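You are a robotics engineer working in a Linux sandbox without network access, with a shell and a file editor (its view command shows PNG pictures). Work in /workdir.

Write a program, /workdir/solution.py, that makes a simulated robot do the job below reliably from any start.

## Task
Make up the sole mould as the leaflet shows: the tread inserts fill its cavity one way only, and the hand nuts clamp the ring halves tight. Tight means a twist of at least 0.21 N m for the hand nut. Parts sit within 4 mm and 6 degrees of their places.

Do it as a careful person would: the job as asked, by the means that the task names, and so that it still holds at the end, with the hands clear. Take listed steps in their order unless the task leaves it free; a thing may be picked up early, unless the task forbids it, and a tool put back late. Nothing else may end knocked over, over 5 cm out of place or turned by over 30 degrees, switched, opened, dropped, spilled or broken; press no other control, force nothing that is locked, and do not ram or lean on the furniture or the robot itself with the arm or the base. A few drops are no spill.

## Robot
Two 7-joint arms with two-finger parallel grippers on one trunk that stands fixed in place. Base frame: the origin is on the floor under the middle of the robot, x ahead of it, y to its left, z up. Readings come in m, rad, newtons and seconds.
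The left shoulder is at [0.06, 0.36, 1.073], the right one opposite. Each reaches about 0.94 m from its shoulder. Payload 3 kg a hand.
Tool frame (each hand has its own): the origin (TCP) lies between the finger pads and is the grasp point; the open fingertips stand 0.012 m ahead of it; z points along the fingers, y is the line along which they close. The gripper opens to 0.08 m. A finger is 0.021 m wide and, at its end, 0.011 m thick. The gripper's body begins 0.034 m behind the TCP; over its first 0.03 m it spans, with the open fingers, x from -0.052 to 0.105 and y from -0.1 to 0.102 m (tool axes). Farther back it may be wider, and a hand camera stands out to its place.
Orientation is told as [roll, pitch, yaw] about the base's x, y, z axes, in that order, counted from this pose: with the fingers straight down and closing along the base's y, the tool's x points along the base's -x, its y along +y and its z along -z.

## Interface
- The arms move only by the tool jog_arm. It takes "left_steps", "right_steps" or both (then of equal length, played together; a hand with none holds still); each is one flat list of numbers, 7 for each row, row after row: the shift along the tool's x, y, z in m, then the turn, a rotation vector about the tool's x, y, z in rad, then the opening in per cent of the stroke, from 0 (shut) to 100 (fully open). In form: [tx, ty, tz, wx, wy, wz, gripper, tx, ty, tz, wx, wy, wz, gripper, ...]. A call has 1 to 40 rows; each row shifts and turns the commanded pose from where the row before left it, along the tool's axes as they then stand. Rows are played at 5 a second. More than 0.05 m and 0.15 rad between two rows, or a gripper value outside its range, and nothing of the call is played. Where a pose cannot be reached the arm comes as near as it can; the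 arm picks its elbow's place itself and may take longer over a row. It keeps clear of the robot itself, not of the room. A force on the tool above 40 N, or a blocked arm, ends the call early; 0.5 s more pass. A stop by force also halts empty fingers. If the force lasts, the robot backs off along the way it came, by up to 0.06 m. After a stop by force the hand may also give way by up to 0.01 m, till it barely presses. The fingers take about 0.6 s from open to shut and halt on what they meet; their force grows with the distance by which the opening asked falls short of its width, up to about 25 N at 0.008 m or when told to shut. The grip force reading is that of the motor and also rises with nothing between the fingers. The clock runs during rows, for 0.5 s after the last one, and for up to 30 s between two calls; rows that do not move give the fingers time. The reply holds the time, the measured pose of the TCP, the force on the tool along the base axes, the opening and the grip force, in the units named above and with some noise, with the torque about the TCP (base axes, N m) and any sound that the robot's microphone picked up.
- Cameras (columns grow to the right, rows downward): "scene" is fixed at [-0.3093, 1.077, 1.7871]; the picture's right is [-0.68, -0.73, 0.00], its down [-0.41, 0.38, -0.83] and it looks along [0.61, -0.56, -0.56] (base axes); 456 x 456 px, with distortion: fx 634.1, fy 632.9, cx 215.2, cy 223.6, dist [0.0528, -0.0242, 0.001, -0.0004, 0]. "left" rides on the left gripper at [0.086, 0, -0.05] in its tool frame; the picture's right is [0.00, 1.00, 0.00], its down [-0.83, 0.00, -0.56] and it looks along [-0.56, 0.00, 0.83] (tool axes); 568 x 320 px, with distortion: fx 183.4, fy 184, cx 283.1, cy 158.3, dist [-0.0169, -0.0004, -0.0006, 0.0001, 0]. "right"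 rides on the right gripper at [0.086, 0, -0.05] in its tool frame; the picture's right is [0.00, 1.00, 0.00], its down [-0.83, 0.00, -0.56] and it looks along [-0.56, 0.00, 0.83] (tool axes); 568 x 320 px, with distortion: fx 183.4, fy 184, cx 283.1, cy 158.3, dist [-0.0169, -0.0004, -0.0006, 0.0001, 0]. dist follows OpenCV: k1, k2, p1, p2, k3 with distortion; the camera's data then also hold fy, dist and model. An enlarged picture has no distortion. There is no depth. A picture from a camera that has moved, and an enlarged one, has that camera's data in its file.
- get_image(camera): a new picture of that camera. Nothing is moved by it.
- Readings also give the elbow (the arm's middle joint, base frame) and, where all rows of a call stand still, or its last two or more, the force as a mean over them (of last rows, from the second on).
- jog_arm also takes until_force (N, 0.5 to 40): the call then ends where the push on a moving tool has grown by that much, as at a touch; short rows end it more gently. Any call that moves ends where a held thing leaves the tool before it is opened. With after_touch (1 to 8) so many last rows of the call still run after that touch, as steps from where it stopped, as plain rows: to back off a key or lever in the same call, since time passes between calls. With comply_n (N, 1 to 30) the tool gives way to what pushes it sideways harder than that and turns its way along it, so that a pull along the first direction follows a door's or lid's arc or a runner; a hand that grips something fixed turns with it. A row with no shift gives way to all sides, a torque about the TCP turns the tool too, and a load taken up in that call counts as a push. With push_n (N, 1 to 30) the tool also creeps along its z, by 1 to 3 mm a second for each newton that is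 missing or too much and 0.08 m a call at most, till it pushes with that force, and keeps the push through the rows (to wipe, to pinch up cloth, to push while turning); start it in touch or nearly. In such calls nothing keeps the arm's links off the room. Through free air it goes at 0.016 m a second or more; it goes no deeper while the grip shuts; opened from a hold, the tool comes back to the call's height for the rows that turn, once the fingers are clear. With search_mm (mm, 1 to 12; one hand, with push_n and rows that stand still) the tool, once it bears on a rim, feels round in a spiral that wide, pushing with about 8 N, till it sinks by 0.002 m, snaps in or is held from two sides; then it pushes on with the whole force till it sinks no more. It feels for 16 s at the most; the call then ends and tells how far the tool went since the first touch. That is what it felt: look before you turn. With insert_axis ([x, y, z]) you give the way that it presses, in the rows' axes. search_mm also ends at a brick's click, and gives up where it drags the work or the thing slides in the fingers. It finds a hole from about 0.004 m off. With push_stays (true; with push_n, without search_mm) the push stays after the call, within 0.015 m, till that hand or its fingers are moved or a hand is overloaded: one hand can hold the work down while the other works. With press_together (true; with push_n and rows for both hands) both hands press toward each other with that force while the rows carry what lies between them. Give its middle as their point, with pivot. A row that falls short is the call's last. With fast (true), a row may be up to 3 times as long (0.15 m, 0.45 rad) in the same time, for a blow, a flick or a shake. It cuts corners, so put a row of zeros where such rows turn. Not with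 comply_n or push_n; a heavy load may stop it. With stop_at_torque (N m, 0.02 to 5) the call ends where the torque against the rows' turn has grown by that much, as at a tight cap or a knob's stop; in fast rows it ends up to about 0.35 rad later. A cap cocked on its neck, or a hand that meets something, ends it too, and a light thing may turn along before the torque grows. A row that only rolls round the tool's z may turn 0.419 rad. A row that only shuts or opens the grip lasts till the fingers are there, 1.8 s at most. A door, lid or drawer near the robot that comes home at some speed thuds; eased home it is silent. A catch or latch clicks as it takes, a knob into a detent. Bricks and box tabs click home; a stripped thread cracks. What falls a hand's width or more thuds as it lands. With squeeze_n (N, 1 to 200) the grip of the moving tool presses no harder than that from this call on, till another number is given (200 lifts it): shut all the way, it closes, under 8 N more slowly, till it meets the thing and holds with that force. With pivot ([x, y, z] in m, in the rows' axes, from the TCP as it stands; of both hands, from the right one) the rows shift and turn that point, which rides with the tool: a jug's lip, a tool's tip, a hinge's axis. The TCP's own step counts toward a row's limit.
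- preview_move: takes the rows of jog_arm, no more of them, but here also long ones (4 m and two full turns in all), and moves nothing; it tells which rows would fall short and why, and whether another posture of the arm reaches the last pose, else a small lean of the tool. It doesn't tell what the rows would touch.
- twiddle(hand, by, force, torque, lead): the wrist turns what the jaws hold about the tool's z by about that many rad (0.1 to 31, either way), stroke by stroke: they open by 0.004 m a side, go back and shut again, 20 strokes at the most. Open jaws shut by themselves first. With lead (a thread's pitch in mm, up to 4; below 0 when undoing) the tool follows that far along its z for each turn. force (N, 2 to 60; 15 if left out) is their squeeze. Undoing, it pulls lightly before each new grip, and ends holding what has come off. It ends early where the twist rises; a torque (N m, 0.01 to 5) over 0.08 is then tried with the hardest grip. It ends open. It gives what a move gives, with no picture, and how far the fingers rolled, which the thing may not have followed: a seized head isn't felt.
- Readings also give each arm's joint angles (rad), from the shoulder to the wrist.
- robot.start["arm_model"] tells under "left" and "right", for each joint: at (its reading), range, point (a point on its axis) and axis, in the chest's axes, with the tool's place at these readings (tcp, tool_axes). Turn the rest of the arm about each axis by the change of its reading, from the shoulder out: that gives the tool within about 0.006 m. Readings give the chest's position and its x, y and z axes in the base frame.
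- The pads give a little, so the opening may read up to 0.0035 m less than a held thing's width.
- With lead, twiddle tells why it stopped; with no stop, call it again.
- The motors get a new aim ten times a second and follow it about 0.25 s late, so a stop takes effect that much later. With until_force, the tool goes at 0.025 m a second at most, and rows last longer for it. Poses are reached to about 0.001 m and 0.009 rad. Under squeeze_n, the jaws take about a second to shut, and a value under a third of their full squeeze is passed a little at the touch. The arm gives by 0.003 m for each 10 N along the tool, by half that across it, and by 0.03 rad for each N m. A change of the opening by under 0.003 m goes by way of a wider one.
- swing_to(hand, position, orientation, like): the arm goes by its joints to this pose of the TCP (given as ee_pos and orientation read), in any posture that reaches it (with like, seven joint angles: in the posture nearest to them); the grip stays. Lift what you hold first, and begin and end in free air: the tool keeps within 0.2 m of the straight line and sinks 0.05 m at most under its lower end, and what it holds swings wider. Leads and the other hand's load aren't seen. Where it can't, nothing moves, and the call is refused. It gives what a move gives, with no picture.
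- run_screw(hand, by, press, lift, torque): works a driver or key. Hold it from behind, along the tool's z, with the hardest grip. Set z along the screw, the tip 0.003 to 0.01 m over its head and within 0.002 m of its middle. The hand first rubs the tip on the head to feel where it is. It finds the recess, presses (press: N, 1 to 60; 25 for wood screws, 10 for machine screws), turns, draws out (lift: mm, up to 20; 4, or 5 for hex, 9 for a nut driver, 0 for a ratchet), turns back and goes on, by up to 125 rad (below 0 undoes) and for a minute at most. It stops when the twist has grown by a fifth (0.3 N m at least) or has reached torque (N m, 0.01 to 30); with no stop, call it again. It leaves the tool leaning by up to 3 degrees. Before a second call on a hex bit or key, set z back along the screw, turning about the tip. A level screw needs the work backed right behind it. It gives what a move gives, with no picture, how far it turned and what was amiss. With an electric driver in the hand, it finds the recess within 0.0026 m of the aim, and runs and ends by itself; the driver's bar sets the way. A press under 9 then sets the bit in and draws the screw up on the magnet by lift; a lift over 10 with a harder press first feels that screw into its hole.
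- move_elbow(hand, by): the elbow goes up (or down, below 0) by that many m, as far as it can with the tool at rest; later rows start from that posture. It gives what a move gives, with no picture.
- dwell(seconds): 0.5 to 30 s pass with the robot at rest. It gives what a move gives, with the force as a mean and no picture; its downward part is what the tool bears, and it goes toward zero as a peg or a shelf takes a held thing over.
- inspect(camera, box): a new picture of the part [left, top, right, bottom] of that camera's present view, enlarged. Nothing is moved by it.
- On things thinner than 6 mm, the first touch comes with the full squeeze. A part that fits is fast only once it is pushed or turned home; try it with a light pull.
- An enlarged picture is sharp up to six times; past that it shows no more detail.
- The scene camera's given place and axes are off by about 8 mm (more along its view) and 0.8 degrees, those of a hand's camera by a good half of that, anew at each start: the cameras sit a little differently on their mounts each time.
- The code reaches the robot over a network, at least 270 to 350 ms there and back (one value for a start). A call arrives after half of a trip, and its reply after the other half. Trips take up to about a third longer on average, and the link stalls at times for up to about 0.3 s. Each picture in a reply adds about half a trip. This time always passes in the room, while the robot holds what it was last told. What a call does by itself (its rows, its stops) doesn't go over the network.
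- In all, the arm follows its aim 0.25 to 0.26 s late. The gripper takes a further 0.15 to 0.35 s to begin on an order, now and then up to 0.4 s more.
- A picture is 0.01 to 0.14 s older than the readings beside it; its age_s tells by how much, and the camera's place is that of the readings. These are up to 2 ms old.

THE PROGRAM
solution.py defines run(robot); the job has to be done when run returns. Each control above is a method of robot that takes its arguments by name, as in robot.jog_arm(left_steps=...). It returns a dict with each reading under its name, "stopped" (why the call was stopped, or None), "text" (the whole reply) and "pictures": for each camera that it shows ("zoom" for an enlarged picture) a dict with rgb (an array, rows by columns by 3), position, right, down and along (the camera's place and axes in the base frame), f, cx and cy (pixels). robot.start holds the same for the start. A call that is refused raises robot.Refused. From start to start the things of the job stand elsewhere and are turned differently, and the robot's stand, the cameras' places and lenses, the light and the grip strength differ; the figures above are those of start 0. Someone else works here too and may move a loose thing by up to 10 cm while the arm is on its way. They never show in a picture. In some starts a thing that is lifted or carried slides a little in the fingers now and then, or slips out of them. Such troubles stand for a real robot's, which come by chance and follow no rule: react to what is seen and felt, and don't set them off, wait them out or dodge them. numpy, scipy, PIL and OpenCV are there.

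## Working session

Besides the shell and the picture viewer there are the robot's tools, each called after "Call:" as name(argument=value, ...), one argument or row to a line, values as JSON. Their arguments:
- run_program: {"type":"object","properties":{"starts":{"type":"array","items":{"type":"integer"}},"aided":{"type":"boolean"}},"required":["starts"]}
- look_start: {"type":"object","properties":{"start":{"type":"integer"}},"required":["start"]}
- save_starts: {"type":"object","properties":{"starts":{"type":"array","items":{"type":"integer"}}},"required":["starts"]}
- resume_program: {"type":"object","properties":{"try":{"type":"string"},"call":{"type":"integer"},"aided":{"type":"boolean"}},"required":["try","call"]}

Start 0 reads:
time_s: 0.0
left_ee_pos: [0.5116, 0.269, 1.0003]
left_orientation: [0.0, 0.001, 0.001]
left_contact_force: [0.3, 0.4, 0.2]
left_ft_torque: [0.03, -0.01, 0.01]
left_gripper_width: 0.0799
left_finger_force: 0.1
left_joint angles: [0.103, -0.166, 0.098, 2.457, 0.021, 0.85, 0.185]
left_elbow: [0.0881, 0.351, 1.3974]
right_ee_pos: [0.5217, -0.1966, 1.031]
right_orientation: [-0.001, -0.001, 0.0]
right_contact_force: [0.1, 0.7, -0.2]
right_ft_torque: [0.01, 0.0, -0.02]
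right_gripper_width: 0.0802
right_finger_force: 0.1
right_joint angles: [0.237, -0.127, 0.099, 2.323, 0.016, 0.944, 0.328]
right_elbow: [0.0995, -0.341, 1.3977]
chest position: [0.0001, 0.0002, 1.0733]
chest axes: [[1.0, 0.0, 0.0], [0.0, 1.0, 0.0], [0.0, 0.0, 1.0]]
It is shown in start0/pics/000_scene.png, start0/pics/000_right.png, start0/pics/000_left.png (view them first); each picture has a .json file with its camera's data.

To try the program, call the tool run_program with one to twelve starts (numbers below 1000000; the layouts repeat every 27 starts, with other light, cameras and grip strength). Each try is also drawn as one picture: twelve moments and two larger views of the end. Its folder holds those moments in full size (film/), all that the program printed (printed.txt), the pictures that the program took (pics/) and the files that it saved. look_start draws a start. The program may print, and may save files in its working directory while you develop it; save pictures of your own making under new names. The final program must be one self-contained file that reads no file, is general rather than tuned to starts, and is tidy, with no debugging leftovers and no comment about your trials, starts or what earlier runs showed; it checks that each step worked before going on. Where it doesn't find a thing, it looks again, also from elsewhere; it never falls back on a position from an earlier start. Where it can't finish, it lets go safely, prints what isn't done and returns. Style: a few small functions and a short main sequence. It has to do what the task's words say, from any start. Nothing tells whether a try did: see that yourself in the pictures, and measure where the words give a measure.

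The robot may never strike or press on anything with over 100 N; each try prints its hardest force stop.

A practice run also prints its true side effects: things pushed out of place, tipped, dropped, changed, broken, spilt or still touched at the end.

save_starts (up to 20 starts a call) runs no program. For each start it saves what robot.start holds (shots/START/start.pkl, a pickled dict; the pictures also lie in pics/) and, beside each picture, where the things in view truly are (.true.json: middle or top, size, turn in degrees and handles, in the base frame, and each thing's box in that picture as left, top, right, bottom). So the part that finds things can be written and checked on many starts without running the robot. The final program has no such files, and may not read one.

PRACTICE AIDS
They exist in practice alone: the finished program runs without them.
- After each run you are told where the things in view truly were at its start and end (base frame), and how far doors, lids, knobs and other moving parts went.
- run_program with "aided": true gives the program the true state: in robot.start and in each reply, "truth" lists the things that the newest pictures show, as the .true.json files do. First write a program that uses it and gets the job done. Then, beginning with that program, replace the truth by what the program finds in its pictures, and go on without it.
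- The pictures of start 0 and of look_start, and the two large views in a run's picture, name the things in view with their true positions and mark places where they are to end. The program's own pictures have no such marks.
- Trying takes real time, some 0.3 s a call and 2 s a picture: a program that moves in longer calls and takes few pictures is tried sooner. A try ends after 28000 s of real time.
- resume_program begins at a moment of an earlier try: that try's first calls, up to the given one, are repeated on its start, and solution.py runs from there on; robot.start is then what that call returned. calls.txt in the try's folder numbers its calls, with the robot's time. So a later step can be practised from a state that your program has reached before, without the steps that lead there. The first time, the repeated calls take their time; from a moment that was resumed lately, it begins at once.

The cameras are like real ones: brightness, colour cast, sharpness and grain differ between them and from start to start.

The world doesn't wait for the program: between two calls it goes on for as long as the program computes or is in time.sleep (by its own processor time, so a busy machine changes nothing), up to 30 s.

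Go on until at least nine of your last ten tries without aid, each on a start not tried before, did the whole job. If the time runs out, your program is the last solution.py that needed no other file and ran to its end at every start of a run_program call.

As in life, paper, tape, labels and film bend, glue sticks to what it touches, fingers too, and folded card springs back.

```bash
cd /workdir; ls -laR . | head -50; cat start0/pics/*.json
```

```text
.:
total 16
drwxr-xr-x  4 agent agent 4096 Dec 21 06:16 .
drwxr-xr-x 22 root  root  4096 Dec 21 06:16 ..
drwxr-xr-x  2 agent agent 4096 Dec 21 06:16 pics
drwxr-xr-x  3 agent agent 4096 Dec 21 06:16 start0

./pics:
total 8
drwxr-xr-x 2 agent agent 4096 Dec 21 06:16 .
drwxr-xr-x 4 agent agent 4096 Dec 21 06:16 ..

./start0:
total 12
drwxr-xr-x 3 agent agent 4096 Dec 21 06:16 .
drwxr-xr-x 4 agent agent 4096 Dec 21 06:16 ..
drwxr-xr-x 2 agent agent 4096 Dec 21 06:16 pics

./start0/pics:
total 820
drwxr-xr-x 2 agent agent   4096 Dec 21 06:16 .
drwxr-xr-x 3 agent agent   4096 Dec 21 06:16 ..
-rw-r--r-- 1 agent agent    275 Jan  1  1970 000_left.json
-rw-r--r-- 1 agent agent 262174 Jan  1  1970 000_left.png
-rw-r--r-- 1 agent agent    274 Jan  1  1970 000_right.json
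-rw-r--r-- 1 agent agent 255236 Jan  1  1970 000_right.png
-rw-r--r-- 1 agent agent    276 Jan  1  1970 000_scene.json
-rw-r--r-- 1 agent agent 294622 Jan  1  1970 000_scene.png
{"position": [0.4266, 0.2683, 1.0506], "right": [-0.0002, 1.0, 0.0009], "down": [0.8272, -0.0003, 0.5618], "along": [0.5618, 0.0009, -0.8272], "f": 183.4, "cx": 283.1, "cy": 158.3, "fy": 184.0, "dist": [-0.0169, -0.0004, -0.0006, 0.0001, 0], "model": "radial", "age_s": 0.04}{"position": [0.4345, -0.1957, 1.082], "right": [-0.0001, 1.0, 0.0008], "down": [0.827, -0.0004, 0.5623], "along": [0.5623, 0.0007, -0.827], "f": 183.4, "cx": 283.1, "cy": 158.3, "fy": 184.0, "dist": [-0.0169, -0.0004, -0.0006, 0.0001, 0], "model": "radial", "age_s": 0.041}{"position": [-0.3093, 1.077, 1.7871], "right": [-0.6781, -0.735, 0.0], "down": [-0.4105, 0.3787, -0.8295], "along": [0.6097, -0.5624, -0.5586], "f": 634.1, "cx": 215.2, "cy": 223.6, "fy": 632.9, "dist": [0.0528, -0.0242, 0.001, -0.0004, 0], "model": "radial", "age_s": 0.019}
```

View /workdir/start0/pics/000_scene.png

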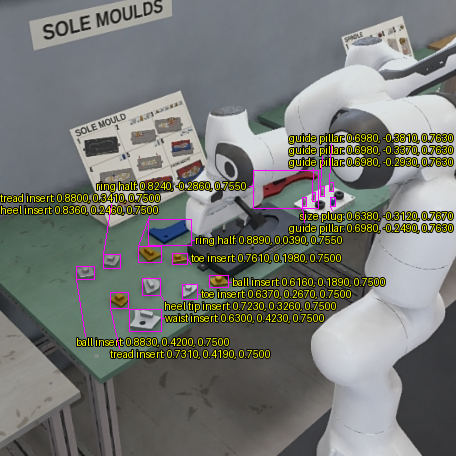

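View /workdir/start0/pics/000_right.png

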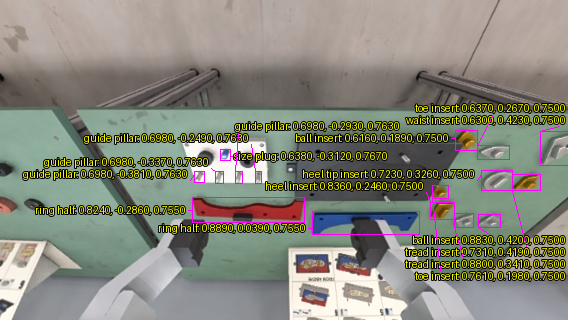

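View /workdir/start0/pics/000_left.png

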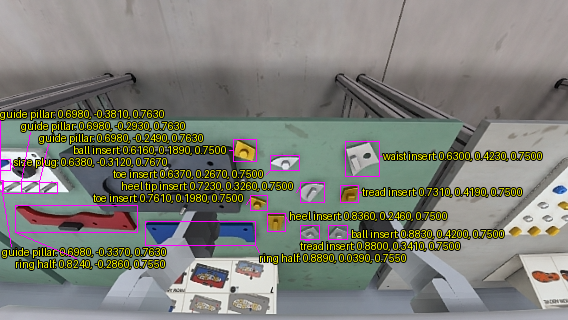

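Call:
save_starts(
  starts=[0,1,2,3,4,5,6,7,8,9,10,11,12,13,14,15,16,17,18,19],
)

```text
shots/0: start.pkl, pics/000_scene.true.json, pics/000_right.true.json, pics/000_left.true.json
shots/1: start.pkl, pics/000_scene.true.json, pics/000_right.true.json, pics/000_left.true.json
shots/2: start.pkl, pics/000_scene.true.json, pics/000_right.true.json, pics/000_left.true.json
shots/3: start.pkl, pics/000_scene.true.json, pics/000_right.true.json, pics/000_left.true.json
shots/4: start.pkl, pics/000_scene.true.json, pics/000_right.true.json, pics/000_left.true.json
shots/5: start.pkl, pics/000_scene.true.json, pics/000_right.true.json, pics/000_left.true.json
shots/6: start.pkl, pics/000_scene.true.json, pics/000_right.true.json, pics/000_left.true.json
shots/7: start.pkl, pics/000_scene.true.json, pics/000_right.true.json, pics/000_left.true.json
shots/8: start.pkl, pics/000_scene.true.json, pics/000_right.true.json, pics/000_left.true.json
shots/9: start.pkl, pics/000_scene.true.json, pics/000_right.true.json, pics/000_left.true.json
shots/10: start.pkl, pics/000_scene.true.json, pics/000_right.true.json, pics/000_left.true.json
shots/11: start.pkl, pics/000_scene.true.json, pics/000_right.true.json, pics/000_left.true.json
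shots/12: start.pkl, pics/000_scene.true.json, pics/000_right.true.json, pics/000_left.true.json
shots/13: start.pkl, pics/000_scene.true.json, pics/000_right.true.json, pics/000_left.true.json
shots/14: start.pkl, pics/000_scene.true.json, pics/000_right.true.json, pics/000_left.true.json
shots/15: start.pkl, pics/000_scene.true.json, pics/000_right.true.json, pics/000_left.true.json
shots/16: start.pkl, pics/000_scene.true.json, pics/000_right.true.json, pics/000_left.true.json
shots/17: start.pkl, pics/000_scene.true.json, pics/000_right.true.json, pics/000_left.true.json
shots/18: start.pkl, pics/000_scene.true.json, pics/000_right.true.json, pics/000_left.true.json
shots/19: start.pkl, pics/000_scene.true.json, pics/000_right.true.json, pics/000_left.true.json
```

```bash
cd /workdir; ls -R shots/0; cat shots/0/pics/*scene*.true.json; nproc; free -g; python3 -c "import cv2,scipy,numpy,sys;print(cv2.__version__,scipy.__version__,numpy.__version__,sys.version)"; pip list 2>/dev/null
```

```text
shots/0:
pics
start.pkl

shots/0/pics:
000_left.json
000_left.png
000_left.true.json
000_right.json
000_right.png
000_right.true.json
000_scene.json
000_scene.png
000_scene.true.json
{"time_s": 0.0, "things": [{"name": "heel tip insert", "centre": [0.723, 0.326, 0.75], "size": [0.044, 0.059, 0.021], "yaw": 70.0, "tilt": 0, "foot_top_z": [0.74, 0.761], "box": [142, 278, 160, 295]}, {"name": "heel insert", "centre": [0.836, 0.246, 0.75], "size": [0.044, 0.06, 0.021], "yaw": -92.0, "tilt": 0, "foot_top_z": [0.74, 0.761], "box": [138, 246, 161, 262]}, {"name": "waist insert", "centre": [0.63, 0.423, 0.75], "size": [0.058, 0.072, 0.021], "yaw": -62.0, "tilt": 0, "foot_top_z": [0.74, 0.761], "box": [129, 309, 161, 331]}, {"name": "size plug", "centre": [0.638, -0.312, 0.767], "size":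 [0.014, 0.014, 0.022], "yaw": -89.0, "tilt": 0, "foot_top_z": [0.756, 0.778], "box": [330, 197, 335, 206]}, {"name": "ball insert", "centre": [0.883, 0.42, 0.75], "size": [0.042, 0.041, 0.021], "yaw": -22.0, "tilt": 0, "foot_top_z": [0.74, 0.761], "box": [76, 266, 94, 279]}, {"name": "ball insert", "centre": [0.616, 0.189, 0.75], "size": [0.035, 0.043, 0.021], "yaw": -26.0, "tilt": 0, "foot_top_z": [0.74, 0.761], "box": [209, 275, 228, 287]}, {"name": "tread insert", "centre": [0.731, 0.419, 0.75], "size": [0.036, 0.044, 0.021], "yaw": -89.0, "tilt": 0, "foot_top_z": [0.74, 0.761], "box": [110, 292, 128, 308]}, {"name": "tread insert", "centre": [0.88, 0.341, 0.75], "size": [0.044, 0.04, 0.021], "yaw": 128.0, "tilt": 0, "foot_top_z": [0.74, 0.761], "box": [103, 254, 120, 268]}, {"name": "toe insert", "centre": [0.637, 0.267, 0.75], "size": [0.045, 0.041, 0.021], "yaw": -120.0, "tilt": 0, "foot_top_z": [0.74, 0.761], "box": [182, 284, 197, 299]}, {"name": "toe insert", "centre": [0.761, 0.198, 0.75], "size": [0.04, 0.033, 0.021], "yaw": -126.0, "tilt": 0, "foot_top_z": [0.74, 0.761], "box": [172, 253, 187, 264]}, {"name": "guide pillar", "centre": [0.698, -0.249, 0.763], "size": [0.01, 0.01, 0.038], "yaw": -90.0, "tilt": 0, "foot_top_z": [0.744, 0.782], "box": [302, 197, 306, 206]}, {"name": "guide pillar", "centre": [0.698, -0.293, 0.763], "size": [0.01, 0.01, 0.038], "yaw": -90.0, "tilt": 0, "foot_top_z": [0.744, 0.782], "box": [312, 192, 315, 201]}, {"name": "guide pillar", "centre": [0.698, -0.337, 0.763], "size": [0.01, 0.01, 0.038], "yaw": -90.0, "tilt": 0, "foot_top_z": [0.744, 0.782], "box": [320, 186, 324, 196]}, {"name": "guide pillar", "centre": [0.698, -0.381, 0.763], "size": [0.01, 0.01, 0.038], "yaw": -90.0, "tilt": 0, "foot_top_z": [0.744, 0.782], "box": [329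, 182, 333, 191]}, {"name": "ring half", "centre": [0.889, 0.039, 0.755], "size": [0.29, 0.087, 0.03], "yaw": -89.0, "tilt": 0, "foot_top_z": [0.74, 0.77], "box": [148, 219, 191, 245]}, {"name": "ring half", "centre": [0.824, -0.286, 0.755], "size": [0.29, 0.076, 0.03], "yaw": -93.0, "tilt": 0, "foot_top_z": [0.74, 0.77], "box": [253, 170, 318, 208]}]}2
               total        used        free      shared  buff/cache   available
Mem:               3           0           3           0           0           3
Swap:              0           0           0
4.12.0 1.16.1 2.3.5 3.13.15 (main, Aug  5 2026, 12:25:43) [GCC 15.3.0]
```

View /workdir/pics/m0.png

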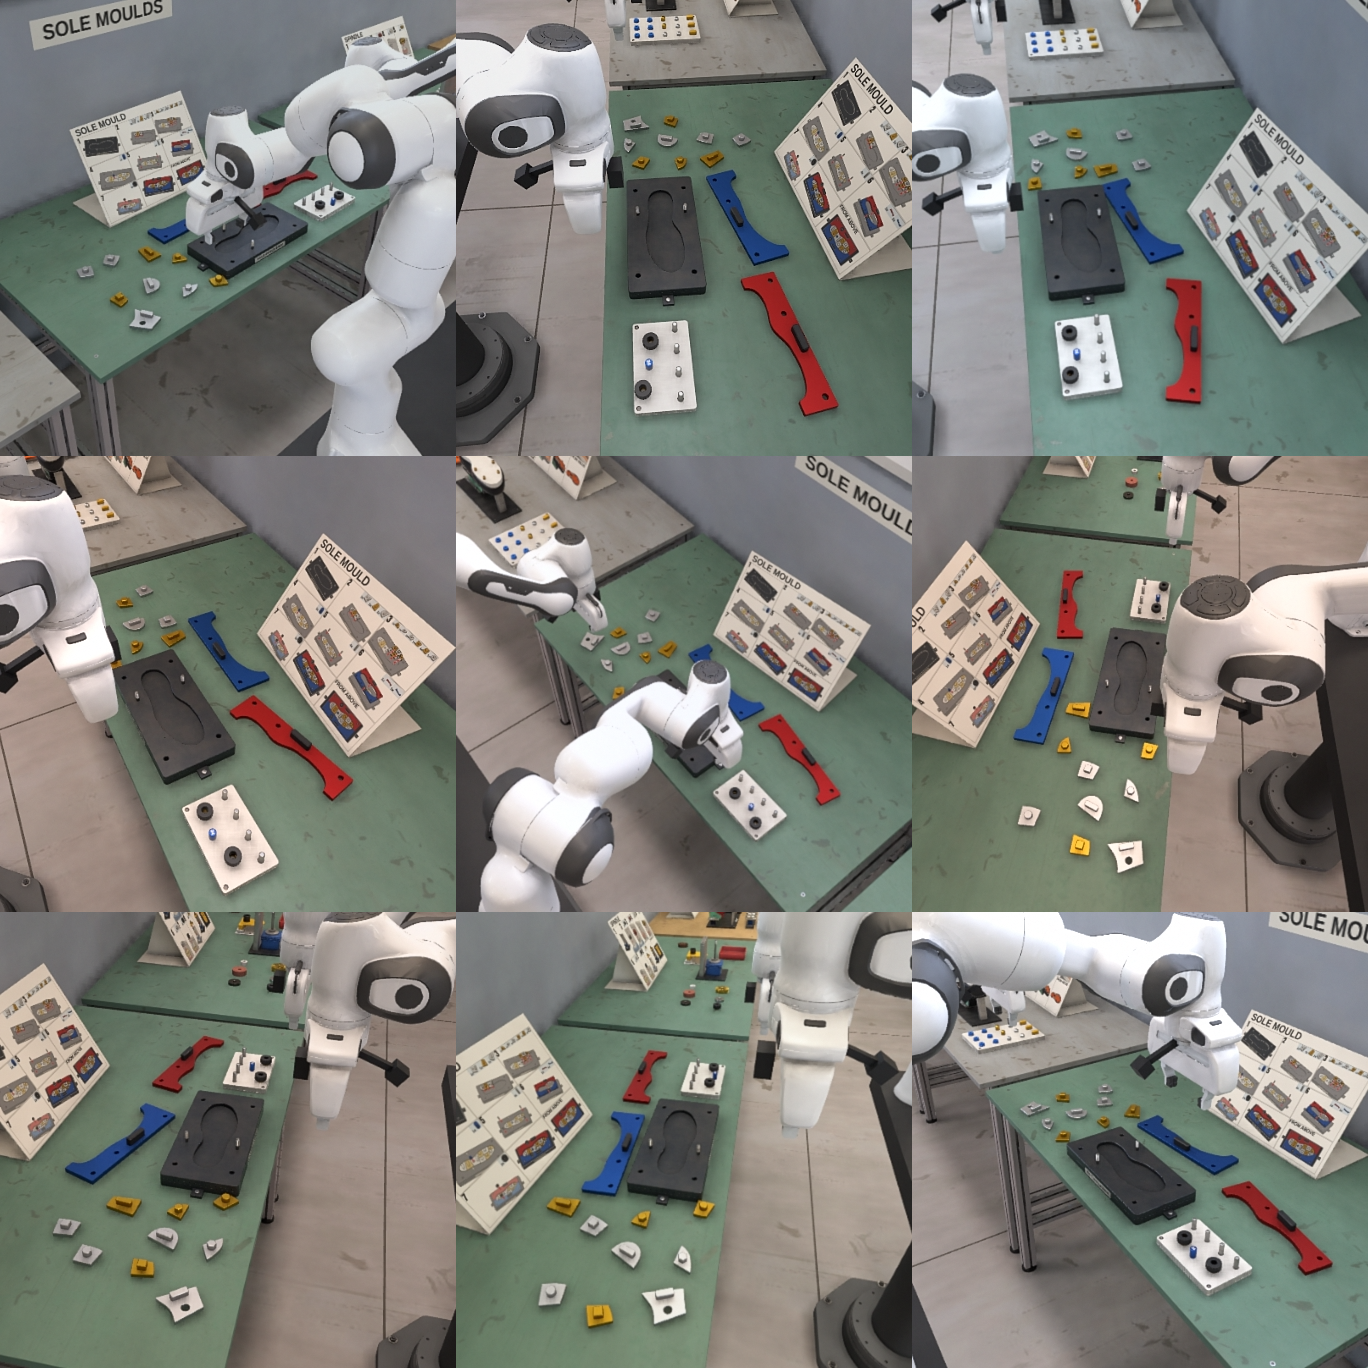

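```bash
cd /workdir; python3 -c "
import json,glob,pickle
for i in range(20):
    th={}
    for c in ['scene','left','right']:
        for t in json.load(open(f'shots/{i}/pics/000_{c}.true.json'))['things']:
            th[(t['name'],tuple(t['size']),tuple(t['centre']))]=t
    d=pickle.load(open(f'shots/{i}/start.pkl','rb'))
    print(i,d['left_ee_pos'],d['right_ee_pos'],d['chest position'], d['pictures']['left']['f'],d['pictures']['right']['f'],d['pictures']['left']['rgb'].shape)
    if i<6:
      for k,t in th.items(): print('   ',t['name'],t['centre'],t['size'],t['yaw'],t['foot_top_z'],{a:b for a,b in t.items() if a not in ('name','centre','size','yaw','foot_top_z','box','tilt')})
"
cat > solution.py <<'E'
def run(robot):
    print({k:v for k,v in robot.start.items() if k not in('pictures','text')})
    robot.inspect(camera='scene', box=[310,50,456,290])
    robot.inspect(camera='scene', box=[330,60,410,160])
    robot.inspect(camera='scene', box=[160,170,260,310])
    robot.inspect(camera='scene', box=[160,100,310,180])
    print(robot.get_image(camera='right')['text'])
E
```

```text
0 [0.5116, 0.269, 1.0003] [0.5217, -0.1966, 1.031] [0.0001, 0.0002, 1.0733] 183.4 183.4 (320, 568, 3)
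    heel tip insert [0.723, 0.326, 0.75] [0.044, 0.059, 0.021] 70.0 [0.74, 0.761] {}
    heel insert [0.836, 0.246, 0.75] [0.044, 0.06, 0.021] -92.0 [0.74, 0.761] {}
    waist insert [0.63, 0.423, 0.75] [0.058, 0.072, 0.021] -62.0 [0.74, 0.761] {}
    size plug [0.638, -0.312, 0.767] [0.014, 0.014, 0.022] -89.0 [0.756, 0.778] {}
    ball insert [0.883, 0.42, 0.75] [0.042, 0.041, 0.021] -22.0 [0.74, 0.761] {}
    ball insert [0.616, 0.189, 0.75] [0.035, 0.043, 0.021] -26.0 [0.74, 0.761] {}
    tread insert [0.731, 0.419, 0.75] [0.036, 0.044, 0.021] -89.0 [0.74, 0.761] {}
    tread insert [0.88, 0.341, 0.75] [0.044, 0.04, 0.021] 128.0 [0.74, 0.761] {}
    toe insert [0.637, 0.267, 0.75] [0.045, 0.041, 0.021] -120.0 [0.74, 0.761] {}
    toe insert [0.761, 0.198, 0.75] [0.04, 0.033, 0.021] -126.0 [0.74, 0.761] {}
    guide pillar [0.698, -0.249, 0.763] [0.01, 0.01, 0.038] -90.0 [0.744, 0.782] {}
    guide pillar [0.698, -0.293, 0.763] [0.01, 0.01, 0.038] -90.0 [0.744, 0.782] {}
    guide pillar [0.698, -0.337, 0.763] [0.01, 0.01, 0.038] -90.0 [0.744, 0.782] {}
    guide pillar [0.698, -0.381, 0.763] [0.01, 0.01, 0.038] -90.0 [0.744, 0.782] {}
    ring half [0.889, 0.039, 0.755] [0.29, 0.087, 0.03] -89.0 [0.74, 0.77] {}
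    ring half [0.824, -0.286, 0.755] [0.29, 0.076, 0.03] -93.0 [0.74, 0.77] {}
1 [0.6235, 0.3033, 1.105] [0.5748, -0.145, 1.0291] [-0.0015, 0.0002, 1.0732] 183.4 183.4 (320, 568, 3)
    heel tip insert [0.722, 0.331, 0.75] [0.044, 0.059, 0.021] 72.0 [0.74, 0.761] {}
    heel insert [0.843, 0.251, 0.75] [0.044, 0.06, 0.021] -58.0 [0.74, 0.761] {}
    waist insert [0.634, 0.417, 0.75] [0.058, 0.072, 0.021] -77.0 [0.74, 0.761] {}
    size plug [0.645, -0.32, 0.767] [0.014, 0.014, 0.022] -83.0 [0.756, 0.778] {}
    ball insert [0.931, 0.32, 0.75] [0.042, 0.041, 0.021] 28.0 [0.74, 0.761] {}
    ball insert [0.648, 0.25, 0.75] [0.035, 0.043, 0.021] -35.0 [0.74, 0.761] {}
    tread insert [0.739, 0.42, 0.75] [0.036, 0.044, 0.021] -116.0 [0.74, 0.761] {}
    tread insert [0.833, 0.336, 0.75] [0.044, 0.04, 0.021] 157.0 [0.74, 0.761] {}
    toe insert [0.61, 0.324, 0.75] [0.045, 0.041, 0.021] -126.0 [0.74, 0.761] {}
    toe insert [0.755, 0.238, 0.75] [0.04, 0.033, 0.021] -88.0 [0.74, 0.761] {}
    guide pillar [0.698, -0.249, 0.763] [0.01, 0.01, 0.038] -90.0 [0.744, 0.782] {}
    guide pillar [0.698, -0.293, 0.763] [0.01, 0.01, 0.038] -90.0 [0.744, 0.782] {}
    guide pillar [0.698, -0.337, 0.763] [0.01, 0.01, 0.038] -90.0 [0.744, 0.782] {}
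    guide pillar [0.698, -0.381, 0.763] [0.01, 0.01, 0.038] -90.0 [0.744, 0.782] {}
    ring half [0.892, 0.049, 0.755] [0.29, 0.087, 0.03] -76.0 [0.74, 0.77] {}
    ring half [0.912, -0.276, 0.755] [0.29, 0.076, 0.03] -80.0 [0.74, 0.77] {}
2 [0.5326, 0.3493, 1.0823] [0.5315, -0.2009, 1.0071] [0.0002, 0.0001, 1.0734] 183.4 183.4 (320, 568, 3)
    heel tip insert [0.723, 0.326, 0.75] [0.044, 0.059, 0.021] 70.0 [0.74, 0.761] {}
    heel insert [0.795, 0.249, 0.75] [0.044, 0.06, 0.021] -82.0 [0.74, 0.761] {}
    waist insert [0.637, 0.413, 0.75] [0.058, 0.072, 0.021] -65.0 [0.74, 0.761] {}
    size plug [0.649, -0.324, 0.767] [0.014, 0.014, 0.022] -92.0 [0.756, 0.778] {}
    ball insert [0.866, 0.396, 0.75] [0.042, 0.041, 0.021] 8.0 [0.74, 0.761] {}
    ball insert [0.605, 0.222, 0.75] [0.035, 0.043, 0.021] -2.0 [0.74, 0.761] {}
    tread insert [0.729, 0.423, 0.75] [0.036, 0.044, 0.021] -96.0 [0.74, 0.761] {}
    tread insert [0.888, 0.255, 0.75] [0.044, 0.04, 0.021] -167.0 [0.74, 0.761] {}
    toe insert [0.61, 0.293, 0.75] [0.045, 0.041, 0.021] -126.0 [0.74, 0.761] {}
    toe insert [0.725, 0.247, 0.75] [0.04, 0.033, 0.021] -106.0 [0.74, 0.761] {}
    guide pillar [0.698, -0.249, 0.763] [0.01, 0.01, 0.038] -90.0 [0.744, 0.782] {}
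    guide pillar [0.698, -0.293, 0.763] [0.01, 0.01, 0.038] -90.0 [0.744, 0.782] {}
    guide pillar [0.698, -0.337, 0.763] [0.01, 0.01, 0.038] -90.0 [0.744, 0.782] {}
    guide pillar [0.698, -0.381, 0.763] [0.01, 0.01, 0.038] -90.0 [0.744, 0.782] {}
    ring half [0.845, 0.054, 0.755] [0.29, 0.087, 0.03] -76.0 [0.74, 0.77] {}
    ring half [0.863, -0.3, 0.755] [0.29, 0.076, 0.03] -105.0 [0.74, 0.77] {}
3 [0.5397, 0.3678, 1.0438] [0.5244, -0.1502, 1.0725] [0.0001, 0.0002, 1.0739] 183.4 183.4 (320, 568, 3)
    heel tip insert [0.729, 0.318, 0.75] [0.044, 0.059, 0.021] 93.0 [0.74, 0.761] {}
    heel insert [0.802, 0.223, 0.75] [0.044, 0.06, 0.021] -82.0 [0.74, 0.761] {}
    waist insert [0.626, 0.451, 0.75] [0.058, 0.072, 0.021] -69.0 [0.74, 0.761] {}
    size plug [0.642, -0.307, 0.767] [0.014, 0.014, 0.022] -104.0 [0.756, 0.778] {}
    ball insert [0.805, 0.451, 0.75] [0.042, 0.041, 0.021] 8.0 [0.74, 0.761] {}
    ball insert [0.629, 0.205, 0.75] [0.035, 0.043, 0.021] -9.0 [0.74, 0.761] {}
    tread insert [0.734, 0.422, 0.75] [0.036, 0.044, 0.021] -99.0 [0.74, 0.761] {}
    tread insert [0.81, 0.292, 0.75] [0.044, 0.04, 0.021] 177.0 [0.74, 0.761] {}
    toe insert [0.61, 0.288, 0.75] [0.045, 0.041, 0.021] -135.0 [0.74, 0.761] {}
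    toe insert [0.7, 0.232, 0.75] [0.04, 0.033, 0.021] -110.0 [0.74, 0.761] {}
    guide pillar [0.698, -0.249, 0.763] [0.01, 0.01, 0.038] -90.0 [0.744, 0.782] {}
    guide pillar [0.698, -0.293, 0.763] [0.01, 0.01, 0.038] -90.0 [0.744, 0.782] {}
    guide pillar [0.698, -0.337, 0.763] [0.01, 0.01, 0.038] -90.0 [0.744, 0.782] {}
    guide pillar [0.698, -0.381, 0.763] [0.01, 0.01, 0.038] -90.0 [0.744, 0.782] {}
    ring half [0.905, 0.126, 0.755] [0.29, 0.087, 0.03] -91.0 [0.74, 0.77] {}
    ring half [0.878, -0.198, 0.755] [0.29, 0.076, 0.03] -78.0 [0.74, 0.77] {}
4 [0.5835, 0.2932, 1.0181] [0.5848, -0.2158, 1.0176] [-0.0006, 0.0002, 1.0734] 183.4 183.4 (320, 568, 3)
    heel tip insert [0.717, 0.328, 0.75] [0.044, 0.059, 0.021] 90.0 [0.74, 0.761] {}
    heel insert [0.833, 0.239, 0.75] [0.044, 0.06, 0.021] -75.0 [0.74, 0.761] {}
    waist insert [0.658, 0.418, 0.75] [0.058, 0.072, 0.021] -65.0 [0.74, 0.761] {}
    size plug [0.662, -0.328, 0.767] [0.014, 0.014, 0.022] -88.0 [0.756, 0.778] {}
    ball insert [0.877, 0.384, 0.75] [0.042, 0.041, 0.021] 23.0 [0.74, 0.761] {}
    ball insert [0.609, 0.195, 0.75] [0.035, 0.043, 0.021] -39.0 [0.74, 0.761] {}
    tread insert [0.745, 0.391, 0.75] [0.036, 0.044, 0.021] -90.0 [0.74, 0.761] {}
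    tread insert [0.798, 0.322, 0.75] [0.044, 0.04, 0.021] 155.0 [0.74, 0.761] {}
    toe insert [0.64, 0.305, 0.75] [0.045, 0.041, 0.021] -132.0 [0.74, 0.761] {}
    toe insert [0.758, 0.254, 0.75] [0.04, 0.033, 0.021] -98.0 [0.74, 0.761] {}
    guide pillar [0.698, -0.249, 0.763] [0.01, 0.01, 0.038] -90.0 [0.744, 0.782] {}
    guide pillar [0.698, -0.293, 0.763] [0.01, 0.01, 0.038] -90.0 [0.744, 0.782] {}
    guide pillar [0.698, -0.337, 0.763] [0.01, 0.01, 0.038] -90.0 [0.744, 0.782] {}
    guide pillar [0.698, -0.381, 0.763] [0.01, 0.01, 0.038] -90.0 [0.744, 0.782] {}
    ring half [0.891, 0.035, 0.755] [0.29, 0.087, 0.03] -98.0 [0.74, 0.77] {}
    ring half [0.871, -0.294, 0.755] [0.29, 0.076, 0.03] -101.0 [0.74, 0.77] {}
5 [0.5713, 0.3037, 1.0749] [0.6247, -0.2532, 1.0603] [-0.0001, 0.0003, 1.0731] 183.4 183.4 (320, 568, 3)
    heel tip insert [0.726, 0.351, 0.75] [0.044, 0.059, 0.021] 71.0 [0.74, 0.761] {}
    heel insert [0.811, 0.111, 0.75] [0.044, 0.06, 0.021] -88.0 [0.74, 0.761] {}
    waist insert [0.634, 0.44, 0.75] [0.058, 0.072, 0.021] -70.0 [0.74, 0.761] {}
    size plug [0.648, -0.309, 0.767] [0.014, 0.014, 0.022] -73.0 [0.756, 0.778] {}
    ball insert [0.857, 0.394, 0.75] [0.042, 0.041, 0.021] -4.0 [0.74, 0.761] {}
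    ball insert [0.616, 0.201, 0.75] [0.035, 0.043, 0.021] -11.0 [0.74, 0.761] {}
    tread insert [0.733, 0.436, 0.75] [0.036, 0.044, 0.021] -96.0 [0.74, 0.761] {}
    tread insert [0.751, 0.272, 0.75] [0.044, 0.04, 0.021] 169.0 [0.74, 0.761] {}
    toe insert [0.641, 0.303, 0.75] [0.045, 0.041, 0.021] -99.0 [0.74, 0.761] {}
    toe insert [0.822, 0.217, 0.75] [0.04, 0.033, 0.021] -75.0 [0.74, 0.761] {}
    guide pillar [0.698, -0.249, 0.763] [0.01, 0.01, 0.038] -90.0 [0.744, 0.782] {}
    guide pillar [0.698, -0.293, 0.763] [0.01, 0.01, 0.038] -90.0 [0.744, 0.782] {}
    guide pillar [0.698, -0.337, 0.763] [0.01, 0.01, 0.038] -90.0 [0.744, 0.782] {}
    guide pillar [0.698, -0.381, 0.763] [0.01, 0.01, 0.038] -90.0 [0.744, 0.782] {}
    ring half [0.911, 0.074, 0.755] [0.29, 0.087, 0.03] -92.0 [0.74, 0.77] {}
    ring half [0.911, -0.267, 0.755] [0.29, 0.076, 0.03] -81.0 [0.74, 0.77] {}
6 [0.4632, 0.2883, 1.0704] [0.5498, -0.1144, 1.0235] [-0.0001, -0.0009, 1.0734] 183.4 183.4 (320, 568, 3)
7 [0.4867, 0.3019, 1.1021] [0.5208, -0.1961, 1.0004] [0.0006, 0.0005, 1.0724] 183.4 183.4 (320, 568, 3)
8 [0.5606, 0.3675, 1.0532] [0.6406, -0.2702, 1.1072] [-0.0004, -0.0001, 1.0732] 183.4 183.4 (320, 568, 3)
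9 [0.6134, 0.2639, 1.012] [0.5851, -0.2596, 1.0372] [-0.0002, -0.0, 1.0739] 183.4 183.4 (320, 568, 3)
10 [0.6222, 0.2655, 1.0839] [0.5357, -0.1925, 1.0713] [0.0002, 0.0001, 1.0733] 183.4 183.4 (320, 568, 3)
11 [0.5617, 0.3796, 1.0773] [0.6765, -0.1667, 1.0954] [-0.0001, -0.0006, 1.0725] 183.4 183.4 (320, 568, 3)
12 [0.5285, 0.239, 1.0481] [0.4987, -0.1478, 1.0791] [-0.0005, 0.0006, 1.0726] 183.4 183.4 (320, 568, 3)
13 [0.5315, 0.3347, 1.0365] [0.5231, -0.1253, 1.0601] [0.001, 0.0003, 1.0734] 183.4 183.4 (320, 568, 3)
14 [0.5641, 0.2738, 1.0107] [0.5748, -0.1523, 1.0473] [-0.0001, 0.0002, 1.0742] 183.4 183.4 (320, 568, 3)
15 [0.601, 0.2754, 1.0886] [0.5662, -0.2228, 1.0242] [-0.0011, -0.0004, 1.0725] 183.4 183.4 (320, 568, 3)
16 [0.4853, 0.2913, 1.0671] [0.5711, -0.2336, 1.0274] [-0.0002, 0.0006, 1.0729] 183.4 183.4 (320, 568, 3)
17 [0.5005, 0.321, 1.0572] [0.6258, -0.1353, 1.0271] [0.0006, -0.001, 1.0725] 183.4 183.4 (320, 568, 3)
18 [0.497, 0.3255, 1.033] [0.5711, -0.1563, 1.0739] [0.0011, -0.0001, 1.0729] 183.4 183.4 (320, 568, 3)
19 [0.5836, 0.3506, 1.0334] [0.6764, -0.1484, 1.0903] [0.0, -0.0008, 1.072] 183.4 183.4 (320, 568, 3)
```

Call:
run_program(
  starts=[1],
  aided=true,
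)

```text
start 1: the program ran to its end; ended at 2 s after 5 calls; force stops 0; side effects: none; picture: runs/002_start1/film.png
truly, at the start (base frame, m): heel tip insert middle [0.722, 0.331, 0.75], turned 72.0 degrees; heel insert middle [0.843, 0.251, 0.75], turned -58.0 degrees; waist insert middle [0.634, 0.417, 0.75], turned -77.0 degrees; size plug middle [0.645, -0.32, 0.767], turned -83.0 degrees; ball insert middle [0.931, 0.32, 0.75], turned 28.0 degrees; ball insert middle [0.648, 0.25, 0.75], turned -35.0 degrees; tread insert middle [0.739, 0.42, 0.75], turned -116.0 degrees; tread insert middle [0.833, 0.336, 0.75], turned 157.0 degrees; toe insert middle [0.61, 0.324, 0.75], turned -126.0 degrees; toe insert middle [0.755, 0.238, 0.75], turned -88.0 degrees; guide pillar middle [0.698, -0.249, 0.763], turned -90.0 degrees; guide pillar middle [0.698, -0.293, 0.763], turned -90.0 degrees; guide pillar middle [0.698, -0.337, 0.763], turned -90.0 degrees; guide pillar middle [0.698, -0.381, 0.763], turned -90.0 degrees; ring half middle [0.892, 0.049, 0.755], turned -76.0 degrees; ring half middle [0.912, -0.276, 0.755], turned -80.0 degrees
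truly, at the end (base frame, m): heel tip insert middle [0.722, 0.331, 0.75], turned 72.0 degrees; heel insert middle [0.843, 0.251, 0.75], turned -58.0 degrees; waist insert middle [0.634, 0.417, 0.75], turned -77.0 degrees; size plug middle [0.645, -0.32, 0.767], turned -83.0 degrees; ball insert middle [0.931, 0.32, 0.75], turned 28.0 degrees; ball insert middle [0.648, 0.25, 0.75], turned -35.0 degrees; tread insert middle [0.739, 0.42, 0.75], turned -116.0 degrees; tread insert middle [0.833, 0.336, 0.75], turned 157.0 degrees; toe insert middle [0.61, 0.324, 0.75], turned -126.0 degrees; toe insert middle [0.755, 0.238, 0.75], turned -88.0 degrees; guide pillar middle [0.698, -0.249, 0.763], turned -90.0 degrees; guide pillar middle [0.698, -0.293, 0.763], turned -90.0 degrees; guide pillar middle [0.698, -0.337, 0.763], turned -90.0 degrees; guide pillar middle [0.698, -0.381, 0.763], turned -90.0 degrees; ring half middle [0.892, 0.049, 0.755], turned -76.0 degrees; ring half middle [0.912, -0.276, 0.755], turned -80.0 degrees
e': [0.755, 0.238, 0.75], 'size': [0.04, 0.033, 0.021], 'yaw': -88.0, 'tilt': 0, 'foot_top_z': [0.74, 0.761]}, {'name': 'guide pillar', 'centre': [0.698, -0.249, 0.763], 'size': [0.01, 0.01, 0.038], 'yaw': -90.0, 'tilt': 0, 'foot_top_z': [0.744, 0.782]}, {'name': 'guide pillar', 'centre': [0.698, -0.293, 0.763], 'size': [0.01, 0.01, 0.038], 'yaw': -90.0, 'tilt': 0, 'foot_top_z': [0.744, 0.782]}, {'name': 'guide pillar', 'centre': [0.698, -0.337, 0.763], 'size': [0.01, 0.01, 0.038], 'yaw': -90.0, 'tilt': 0, 'foot_top_z': [0.744, 0.782]}, {'name': 'guide pillar', 'centre': [0.698, -0.381, 0.763], 'size': [0.01, 0.01, 0.038], 'yaw': -90.0, 'tilt': 0, 'foot_top_z': [0.744, 0.782]}, {'name': 'ring half', 'centre': [0.892, 0.049, 0.755], 'size':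 [0.29, 0.087, 0.03], 'yaw': -76.0, 'tilt': 0, 'foot_top_z': [0.74, 0.77]}, {'name': 'ring half', 'centre': [0.912, -0.276, 0.755], 'size': [0.29, 0.076, 0.03], 'yaw': -80.0, 'tilt': 0, 'foot_top_z': [0.74, 0.77]}], 'arm_model': {'left': {'at': [0.10193, 0.03246, -0.00052, 1.9415, 0.0, 1.16763, 0.10158], 'range': [[-2.86234, 2.86234], [-1.72788, 1.72788], [-2.86234, 2.86234], [0.10472, 3.03687], [-2.86234, 2.86234], [-0.57596, 3.12414], [-3.64774, 2.07694]], 'point': [[0.06, 0.36, 0.0], [0.06, 0.36, 0.0], [0.0702, 0.359, 0.3158], [0.1523, 0.3506, 0.3132], [0.5358, 0.3115, 0.2384], [0.5358, 0.3115, 0.2384], [0.6234, 0.3026, 0.1314]], 'axis': [[0.0, 0.0, -1.0], [0.1018, 0.9948, 0.0], [-0.0323, 0.0033, -0.9995], [0.1014, 0.9949, 0.0], [-0.9151, 0.0932, 0.3923], [0.1014, 0.9949, 0.0], [0.0001, 0.0, 1.0]], 'slides': [False, False, False, False, False, False, False], 'tcp': [0.6234, 0.3026, 0.0314], 'tool_axes': [[-1.0, 0.0, 0.0001], [0.0, 1.0, 0.0], [-0.0001, 0.0, -1.0]]}, 'right': {'at': [0.30823, 0.07243, 0.08849, 2.08794, -0.00768, 0.98157, 0.40055], 'range': [[-2.86234, 2.86234], [-1.72788, 1.72788], [-2.86234, 2.86234], [0.10472, 3.03687], [-2.86234, 2.86234], [-0.57596, 3.12414], [-3.64774, 2.07694]], 'point': [[0.06, -0.36, 0.0], [0.06, -0.36, 0.0], [0.0818, -0.3531, 0.3152], [0.1577, -0.3213, 0.3092], [0.4941, -0.1795, 0.1644], [0.4941, -0.1795, 0.1644], [0.5751, -0.1451, 0.0574]], 'axis': [[0.0, 0.0, 1.0], [-0.3033, 0.9529, 0.0], [0.0689, 0.0219, 0.9974], [-0.3861, 0.9224, 0.0064], [0.7655, 0.3242, -0.5558], [-0.39, 0.9208, 0.0], [0.0, 0.0, -1.0]], 'slides': [False, False, False, False, False, False, False], 'tcp': [0.5751, -0.1451, -0.0426], 'tool_axes': [[-1.0, 0.0, 0.0], [0.0, 1.0, 0.0], [0.0, 0.0, -1.0]]}}}
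taken
```

```bash
cd /workdir; ls -R runs/002_start1; cat runs/002_start1/calls.txt; cat runs/002_start1/pics/001*.json; python3 -c "
from PIL import Image
import glob
for f in sorted(glob.glob('runs/002_start1/pics/*.png')): print(f,Image.open(f).size)"
```

```text
runs/002_start1:
calls.txt
film
film.png
pics
printed.txt
solution.py

runs/002_start1/film:
00_0s.png
01_0s.png
02_0s.png
03_0s.png
04_0s.png
05_0s.png
06_2s.png
07_2s.png
08_2s.png
09_2s.png
10_2s.png
11_2s.png

runs/002_start1/pics:
000_left.json
000_left.png
000_right.json
000_right.png
000_scene.json
000_scene.png
001_zoom.json
001_zoom.png
002_zoom.json
002_zoom.png
003_zoom.json
003_zoom.png
004_zoom.json
004_zoom.png
005_right.json
005_right.png
1 0.3 s inspect
2 0.8 s inspect
3 1.2 s inspect
4 1.7 s inspect
5 2.1 s get_image
{"position": [0.6639, -0.6477, 1.5857], "right": [0.9963, -0.0855, 0.0], "down": [-0.0664, -0.7739, -0.6298], "along": [0.0539, 0.6275, -0.7768], "f": 850.2, "cx": -2.3, "cy": 329.4, "age_s": 0.068}runs/002_start1/pics/000_left.png (568, 320)
runs/002_start1/pics/000_right.png (568, 320)
runs/002_start1/pics/000_scene.png (456, 456)
runs/002_start1/pics/001_zoom.png (456, 456)
runs/002_start1/pics/002_zoom.png (456, 456)
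runs/002_start1/pics/003_zoom.png (456, 456)
runs/002_start1/pics/004_zoom.png (456, 456)
runs/002_start1/pics/005_right.png (568, 320)
```

View /workdir/runs/002_start1/film.png

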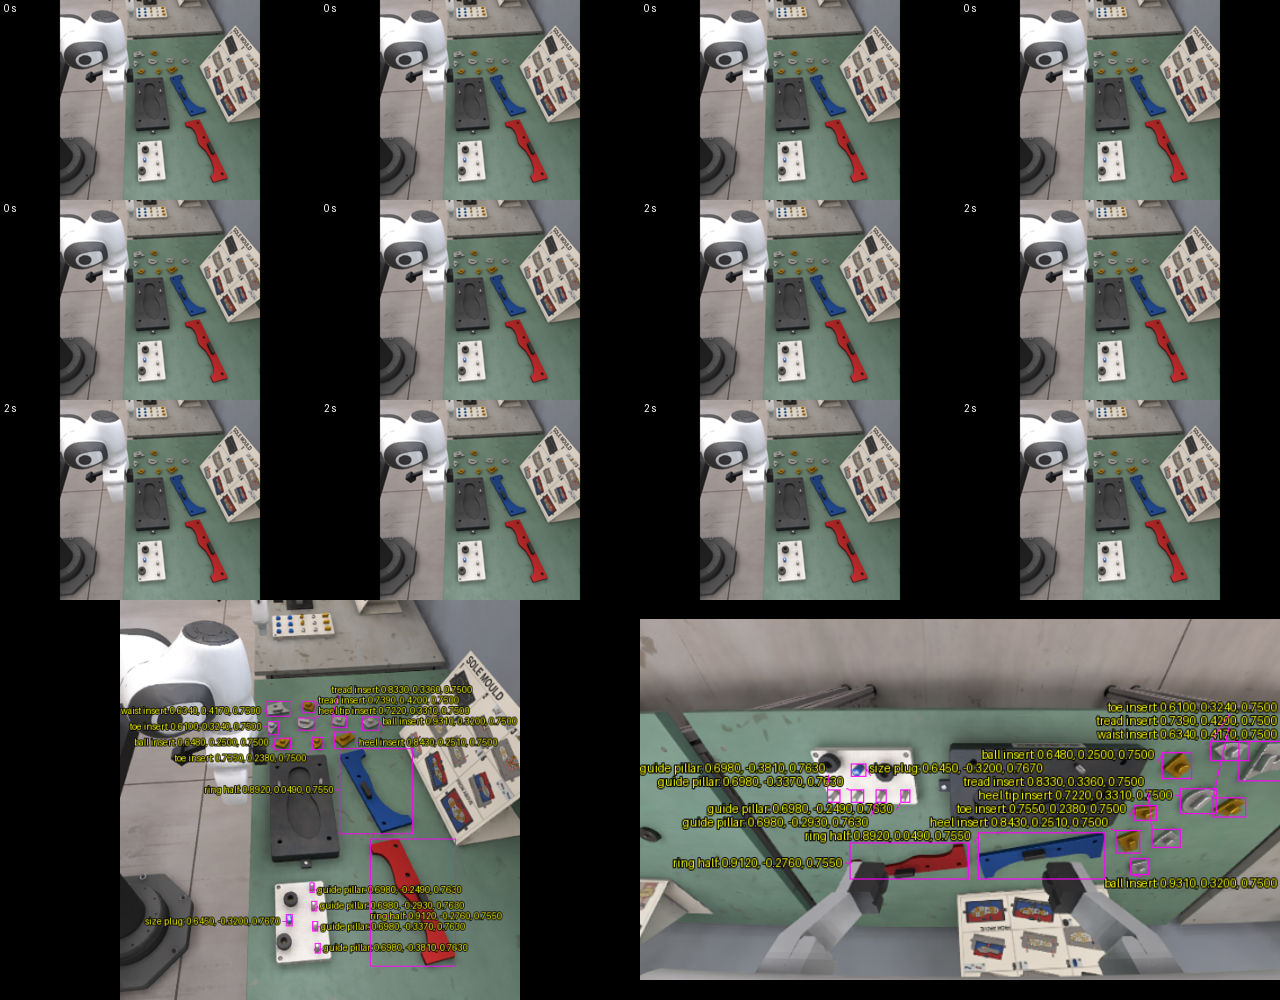

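```bash
cd /workdir; cat > base.py <<'E'
import numpy as np, cv2, pickle
from scipy.spatial.transform import Rotation as Rot
DOWN=np.diag([-1.,1.,-1.])
def rot(rpy): return Rot.from_euler('xyz',rpy).as_matrix()@DOWN
class Arm:
    def __init__(s,robot,side):
        s.robot,s.side=robot,side; s.take(robot.start); s.p,s.R=s.pos.copy(),s.Rm.copy(); s.grip=100.
    def take(s,r):
        s.r=r; s.pos=np.array(r[s.side+'_ee_pos']); s.Rm=rot(r[s.side+'_orientation'])
        s.force=np.array(r[s.side+'_contact_force']); s.width=r[s.side+'_gripper_width']; return r
    def rows(s,p,R,grip=None,step=0.04,turn=0.14):
        grip=s.grip if grip is None else grip
        w=Rot.from_matrix(s.R.T@R).as_rotvec(); d=np.array(p)-s.p
        n=int(max(1,np.ceil(np.linalg.norm(d)/step),np.ceil(np.linalg.norm(w)/turn)))
        out=[]
        for i in range(n):
            out.append([*(s.R.T@d/n),*(w/n),grip]); s.R=s.R@Rot.from_rotvec(w/n).as_matrix()
        s.p=np.array(p,float); s.grip=grip
        return out
    def jog(s,rows,**k):
        for i in range(0,len(rows),40):
            r=s.take(s.robot.jog_arm(**{s.side+'_steps':[float(v) for row in rows[i:i+40] for v in row]},**k))
        return r
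    def go(s,p,R=None,grip=None,**k):
        return s.jog(s.rows(p,s.R if R is None else R,grip),**k)
E
cat base.py > solution.py; cat >> solution.py <<'E'
def run(robot):
    L,R=Arm(robot,'left'),Arm(robot,'right')
    L.go([0.55,0.5,1.1])
    r=R.go([0.85,0.08,1.0],rot([0,-0.35,0])); print(r['text'], r['pictures'].keys())
    robot.get_image(camera='right')
    for x in (170,250,330):
      for y in (60,130,200):
        robot.inspect(camera='right', box=[x,y,x+100,y+80])
    r=R.go([0.72,0.0,0.95],rot([0,0.4,0])); print(r['text'])
    robot.get_image(camera='right')
    r=R.go([0.70,-0.31,0.88],rot([0,0.4,0])); print(r['text'])
    robot.get_image(camera='right')
    r=L.go([0.8,0.32,0.92],rot([0,0.4,0])); print(r['text'])
    robot.get_image(camera='left')
E
```

```text
(no output)
```

Call:
run_program(
  starts=[1],
)

```text
start 1: the program ran to its end; ended at 19 s after 18 calls; force stops 0; side effects: none; picture: runs/003_start1/film.png
truly, at the start (base frame, m): heel tip insert middle [0.722, 0.331, 0.75], turned 72.0 degrees; heel insert middle [0.843, 0.251, 0.75], turned -58.0 degrees; waist insert middle [0.634, 0.417, 0.75], turned -77.0 degrees; size plug middle [0.645, -0.32, 0.767], turned -83.0 degrees; ball insert middle [0.931, 0.32, 0.75], turned 28.0 degrees; ball insert middle [0.648, 0.25, 0.75], turned -35.0 degrees; tread insert middle [0.739, 0.42, 0.75], turned -116.0 degrees; tread insert middle [0.833, 0.336, 0.75], turned 157.0 degrees; toe insert middle [0.61, 0.324, 0.75], turned -126.0 degrees; toe insert middle [0.755, 0.238, 0.75], turned -88.0 degrees; guide pillar middle [0.698, -0.249, 0.763], turned -90.0 degrees; guide pillar middle [0.698, -0.293, 0.763], turned -90.0 degrees; guide pillar middle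 [0.698, -0.337, 0.763], turned -90.0 degrees; guide pillar middle [0.698, -0.381, 0.763], turned -90.0 degrees; ring half middle [0.892, 0.049, 0.755], turned -76.0 degrees; ring half middle [0.912, -0.276, 0.755], turned -80.0 degrees
truly, at the end (base frame, m): heel tip insert middle [0.722, 0.331, 0.75], turned 72.0 degrees; heel insert middle [0.843, 0.251, 0.75], turned -58.0 degrees; waist insert middle [0.634, 0.417, 0.75], turned -77.0 degrees; size plug middle [0.645, -0.32, 0.767], turned -83.0 degrees; ball insert middle [0.931, 0.32, 0.75], turned 28.0 degrees; ball insert middle [0.648, 0.25, 0.75], turned -35.0 degrees; tread insert middle [0.739, 0.42, 0.75], turned -116.0 degrees; tread insert middle [0.833, 0.336, 0.75], turned 157.0 degrees; toe insert middle [0.61, 0.324, 0.75], turned -126.0 degrees; toe insert middle [0.755, 0.238, 0.75], turned -88.0 degrees; guide pillar middle [0.698, -0.249, 0.763], turned -90.0 degrees; guide pillar middle [0.698, -0.293, 0.763], turned -90.0 degrees; guide pillar middle [0.698, -0.337, 0.763], turned -90.0 degrees; guide pillar middle [0.698, -0.381, 0.763], turned -90.0 degrees; ring half middle [0.892, 0.049, 0.755], turned -76.0 degrees; ring half middle [0.912, -0.276, 0.755], turned -80.0 degrees
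eft_contact_force: [-0.6, -0.7, -0.1]
left_ft_torque: [-0.02, 0.03, 0.0]
left_gripper_width: 0.0797
left_finger_force: 0.1
left_joint angles: [-0.077, -0.136, -0.194, 2.149, -0.03, 1.127, -0.255]
left_elbow: [0.0959, 0.3791, 1.401]
right_ee_pos: [0.6712, -0.0364, 0.9627]
right_orientation: [0.006, 0.452, 0.001]
right_contact_force: [-0.2, -1.1, -0.5]
right_ft_torque: [0.02, 0.01, 0.02]
right_gripper_width: 0.08
right_finger_force: 0.1
right_joint angles: [0.323, 0.918, 0.202, 0.918, 0.047, 1.717, 0.476]
right_elbow: [0.3387, -0.251, 1.2009]
right joints allow a turn about the tool's z of: [1.745, -4.363]
chest position: [-0.0014, 0.0001, 1.0732]
chest axes: [[1.0, -0.0001, -0.0001], [0.0001, 1.0, 0.0001], [0.0001, -0.0001, 1.0]]
time_s: 14.6
left_ee_pos: [0.5514, 0.5006, 1.0998]
left_orientation: [0.002, 0.0, 0.0]
left_contact_force: [-0.6, 0.0, -0.4]
left_ft_torque: [-0.02, 0.06, 0.0]
left_gripper_width: 0.0797
left_finger_force: 0.1
left_joint angles: [-0.077, -0.136, -0.194, 2.147, -0.03, 1.129, -0.255]
left_elbow: [0.0959, 0.3791, 1.401]
right_ee_pos: [0.6465, -0.3462, 0.8953]
right_orientation: [0.007, 0.452, 0.002]
right_contact_force: [-0.8, -0.1, 0.3]
right_ft_torque: [-0.04, 0.02, 0.02]
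right_gripper_width: 0.08
right_finger_force: 0.0
right_joint angles: [-0.035, 0.588, 0.063, 1.641, -0.017, 1.365, 0.033]
right_elbow: [0.3027, -0.3651, 1.288]
right joints allow a turn about the tool's z of: [2.618, -4.189]
chest position: [-0.0016, 0.0005, 1.0732]
chest axes: [[1.0, -0.0001, 0.0], [0.0001, 1.0, -0.0003], [0.0, 0.0003, 1.0]]
time_s: 18.0
left_ee_pos: [0.7814, 0.3318, 0.93]
left_orientation: [-0.004, 0.37, -0.001]
left_contact_force: [-0.4, -0.4, 0.5]
left_ft_torque: [-0.01, -0.01, 0.02]
left_gripper_width: 0.0797
left_finger_force: 0.0
left_joint angles: [0.049, 1.239, -0.056, 0.4, 0.068, 1.873, 0.028]
left_elbow: [0.3835, 0.3486, 1.0973]
left hand out of reach, approached as far as the arm can: row 9 (row 9: the arm is stretched; short by 0.026 m and 0.035 rad)
right_ee_pos: [0.6468, -0.3477, 0.8952]
right_orientation: [0.005, 0.455, 0.001]
right_contact_force: [-0.1, 0.1, -0.5]
right_ft_torque: [-0.02, 0.02, 0.01]
right_gripper_width: 0.08
right_finger_force: 0.0
right_joint angles: [-0.033, 0.588, 0.063, 1.642, -0.019, 1.363, 0.035]
right_elbow: [0.3027, -0.3651, 1.288]
left joints allow a turn about the tool's z of: [3.665, -2.094]
chest position: [-0.0014, 0.0002, 1.0732]
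chest axes: [[1.0, 0.0, -0.0001], [0.0, 1.0, 0.0], [0.0001, 0.0, 1.0]]
```

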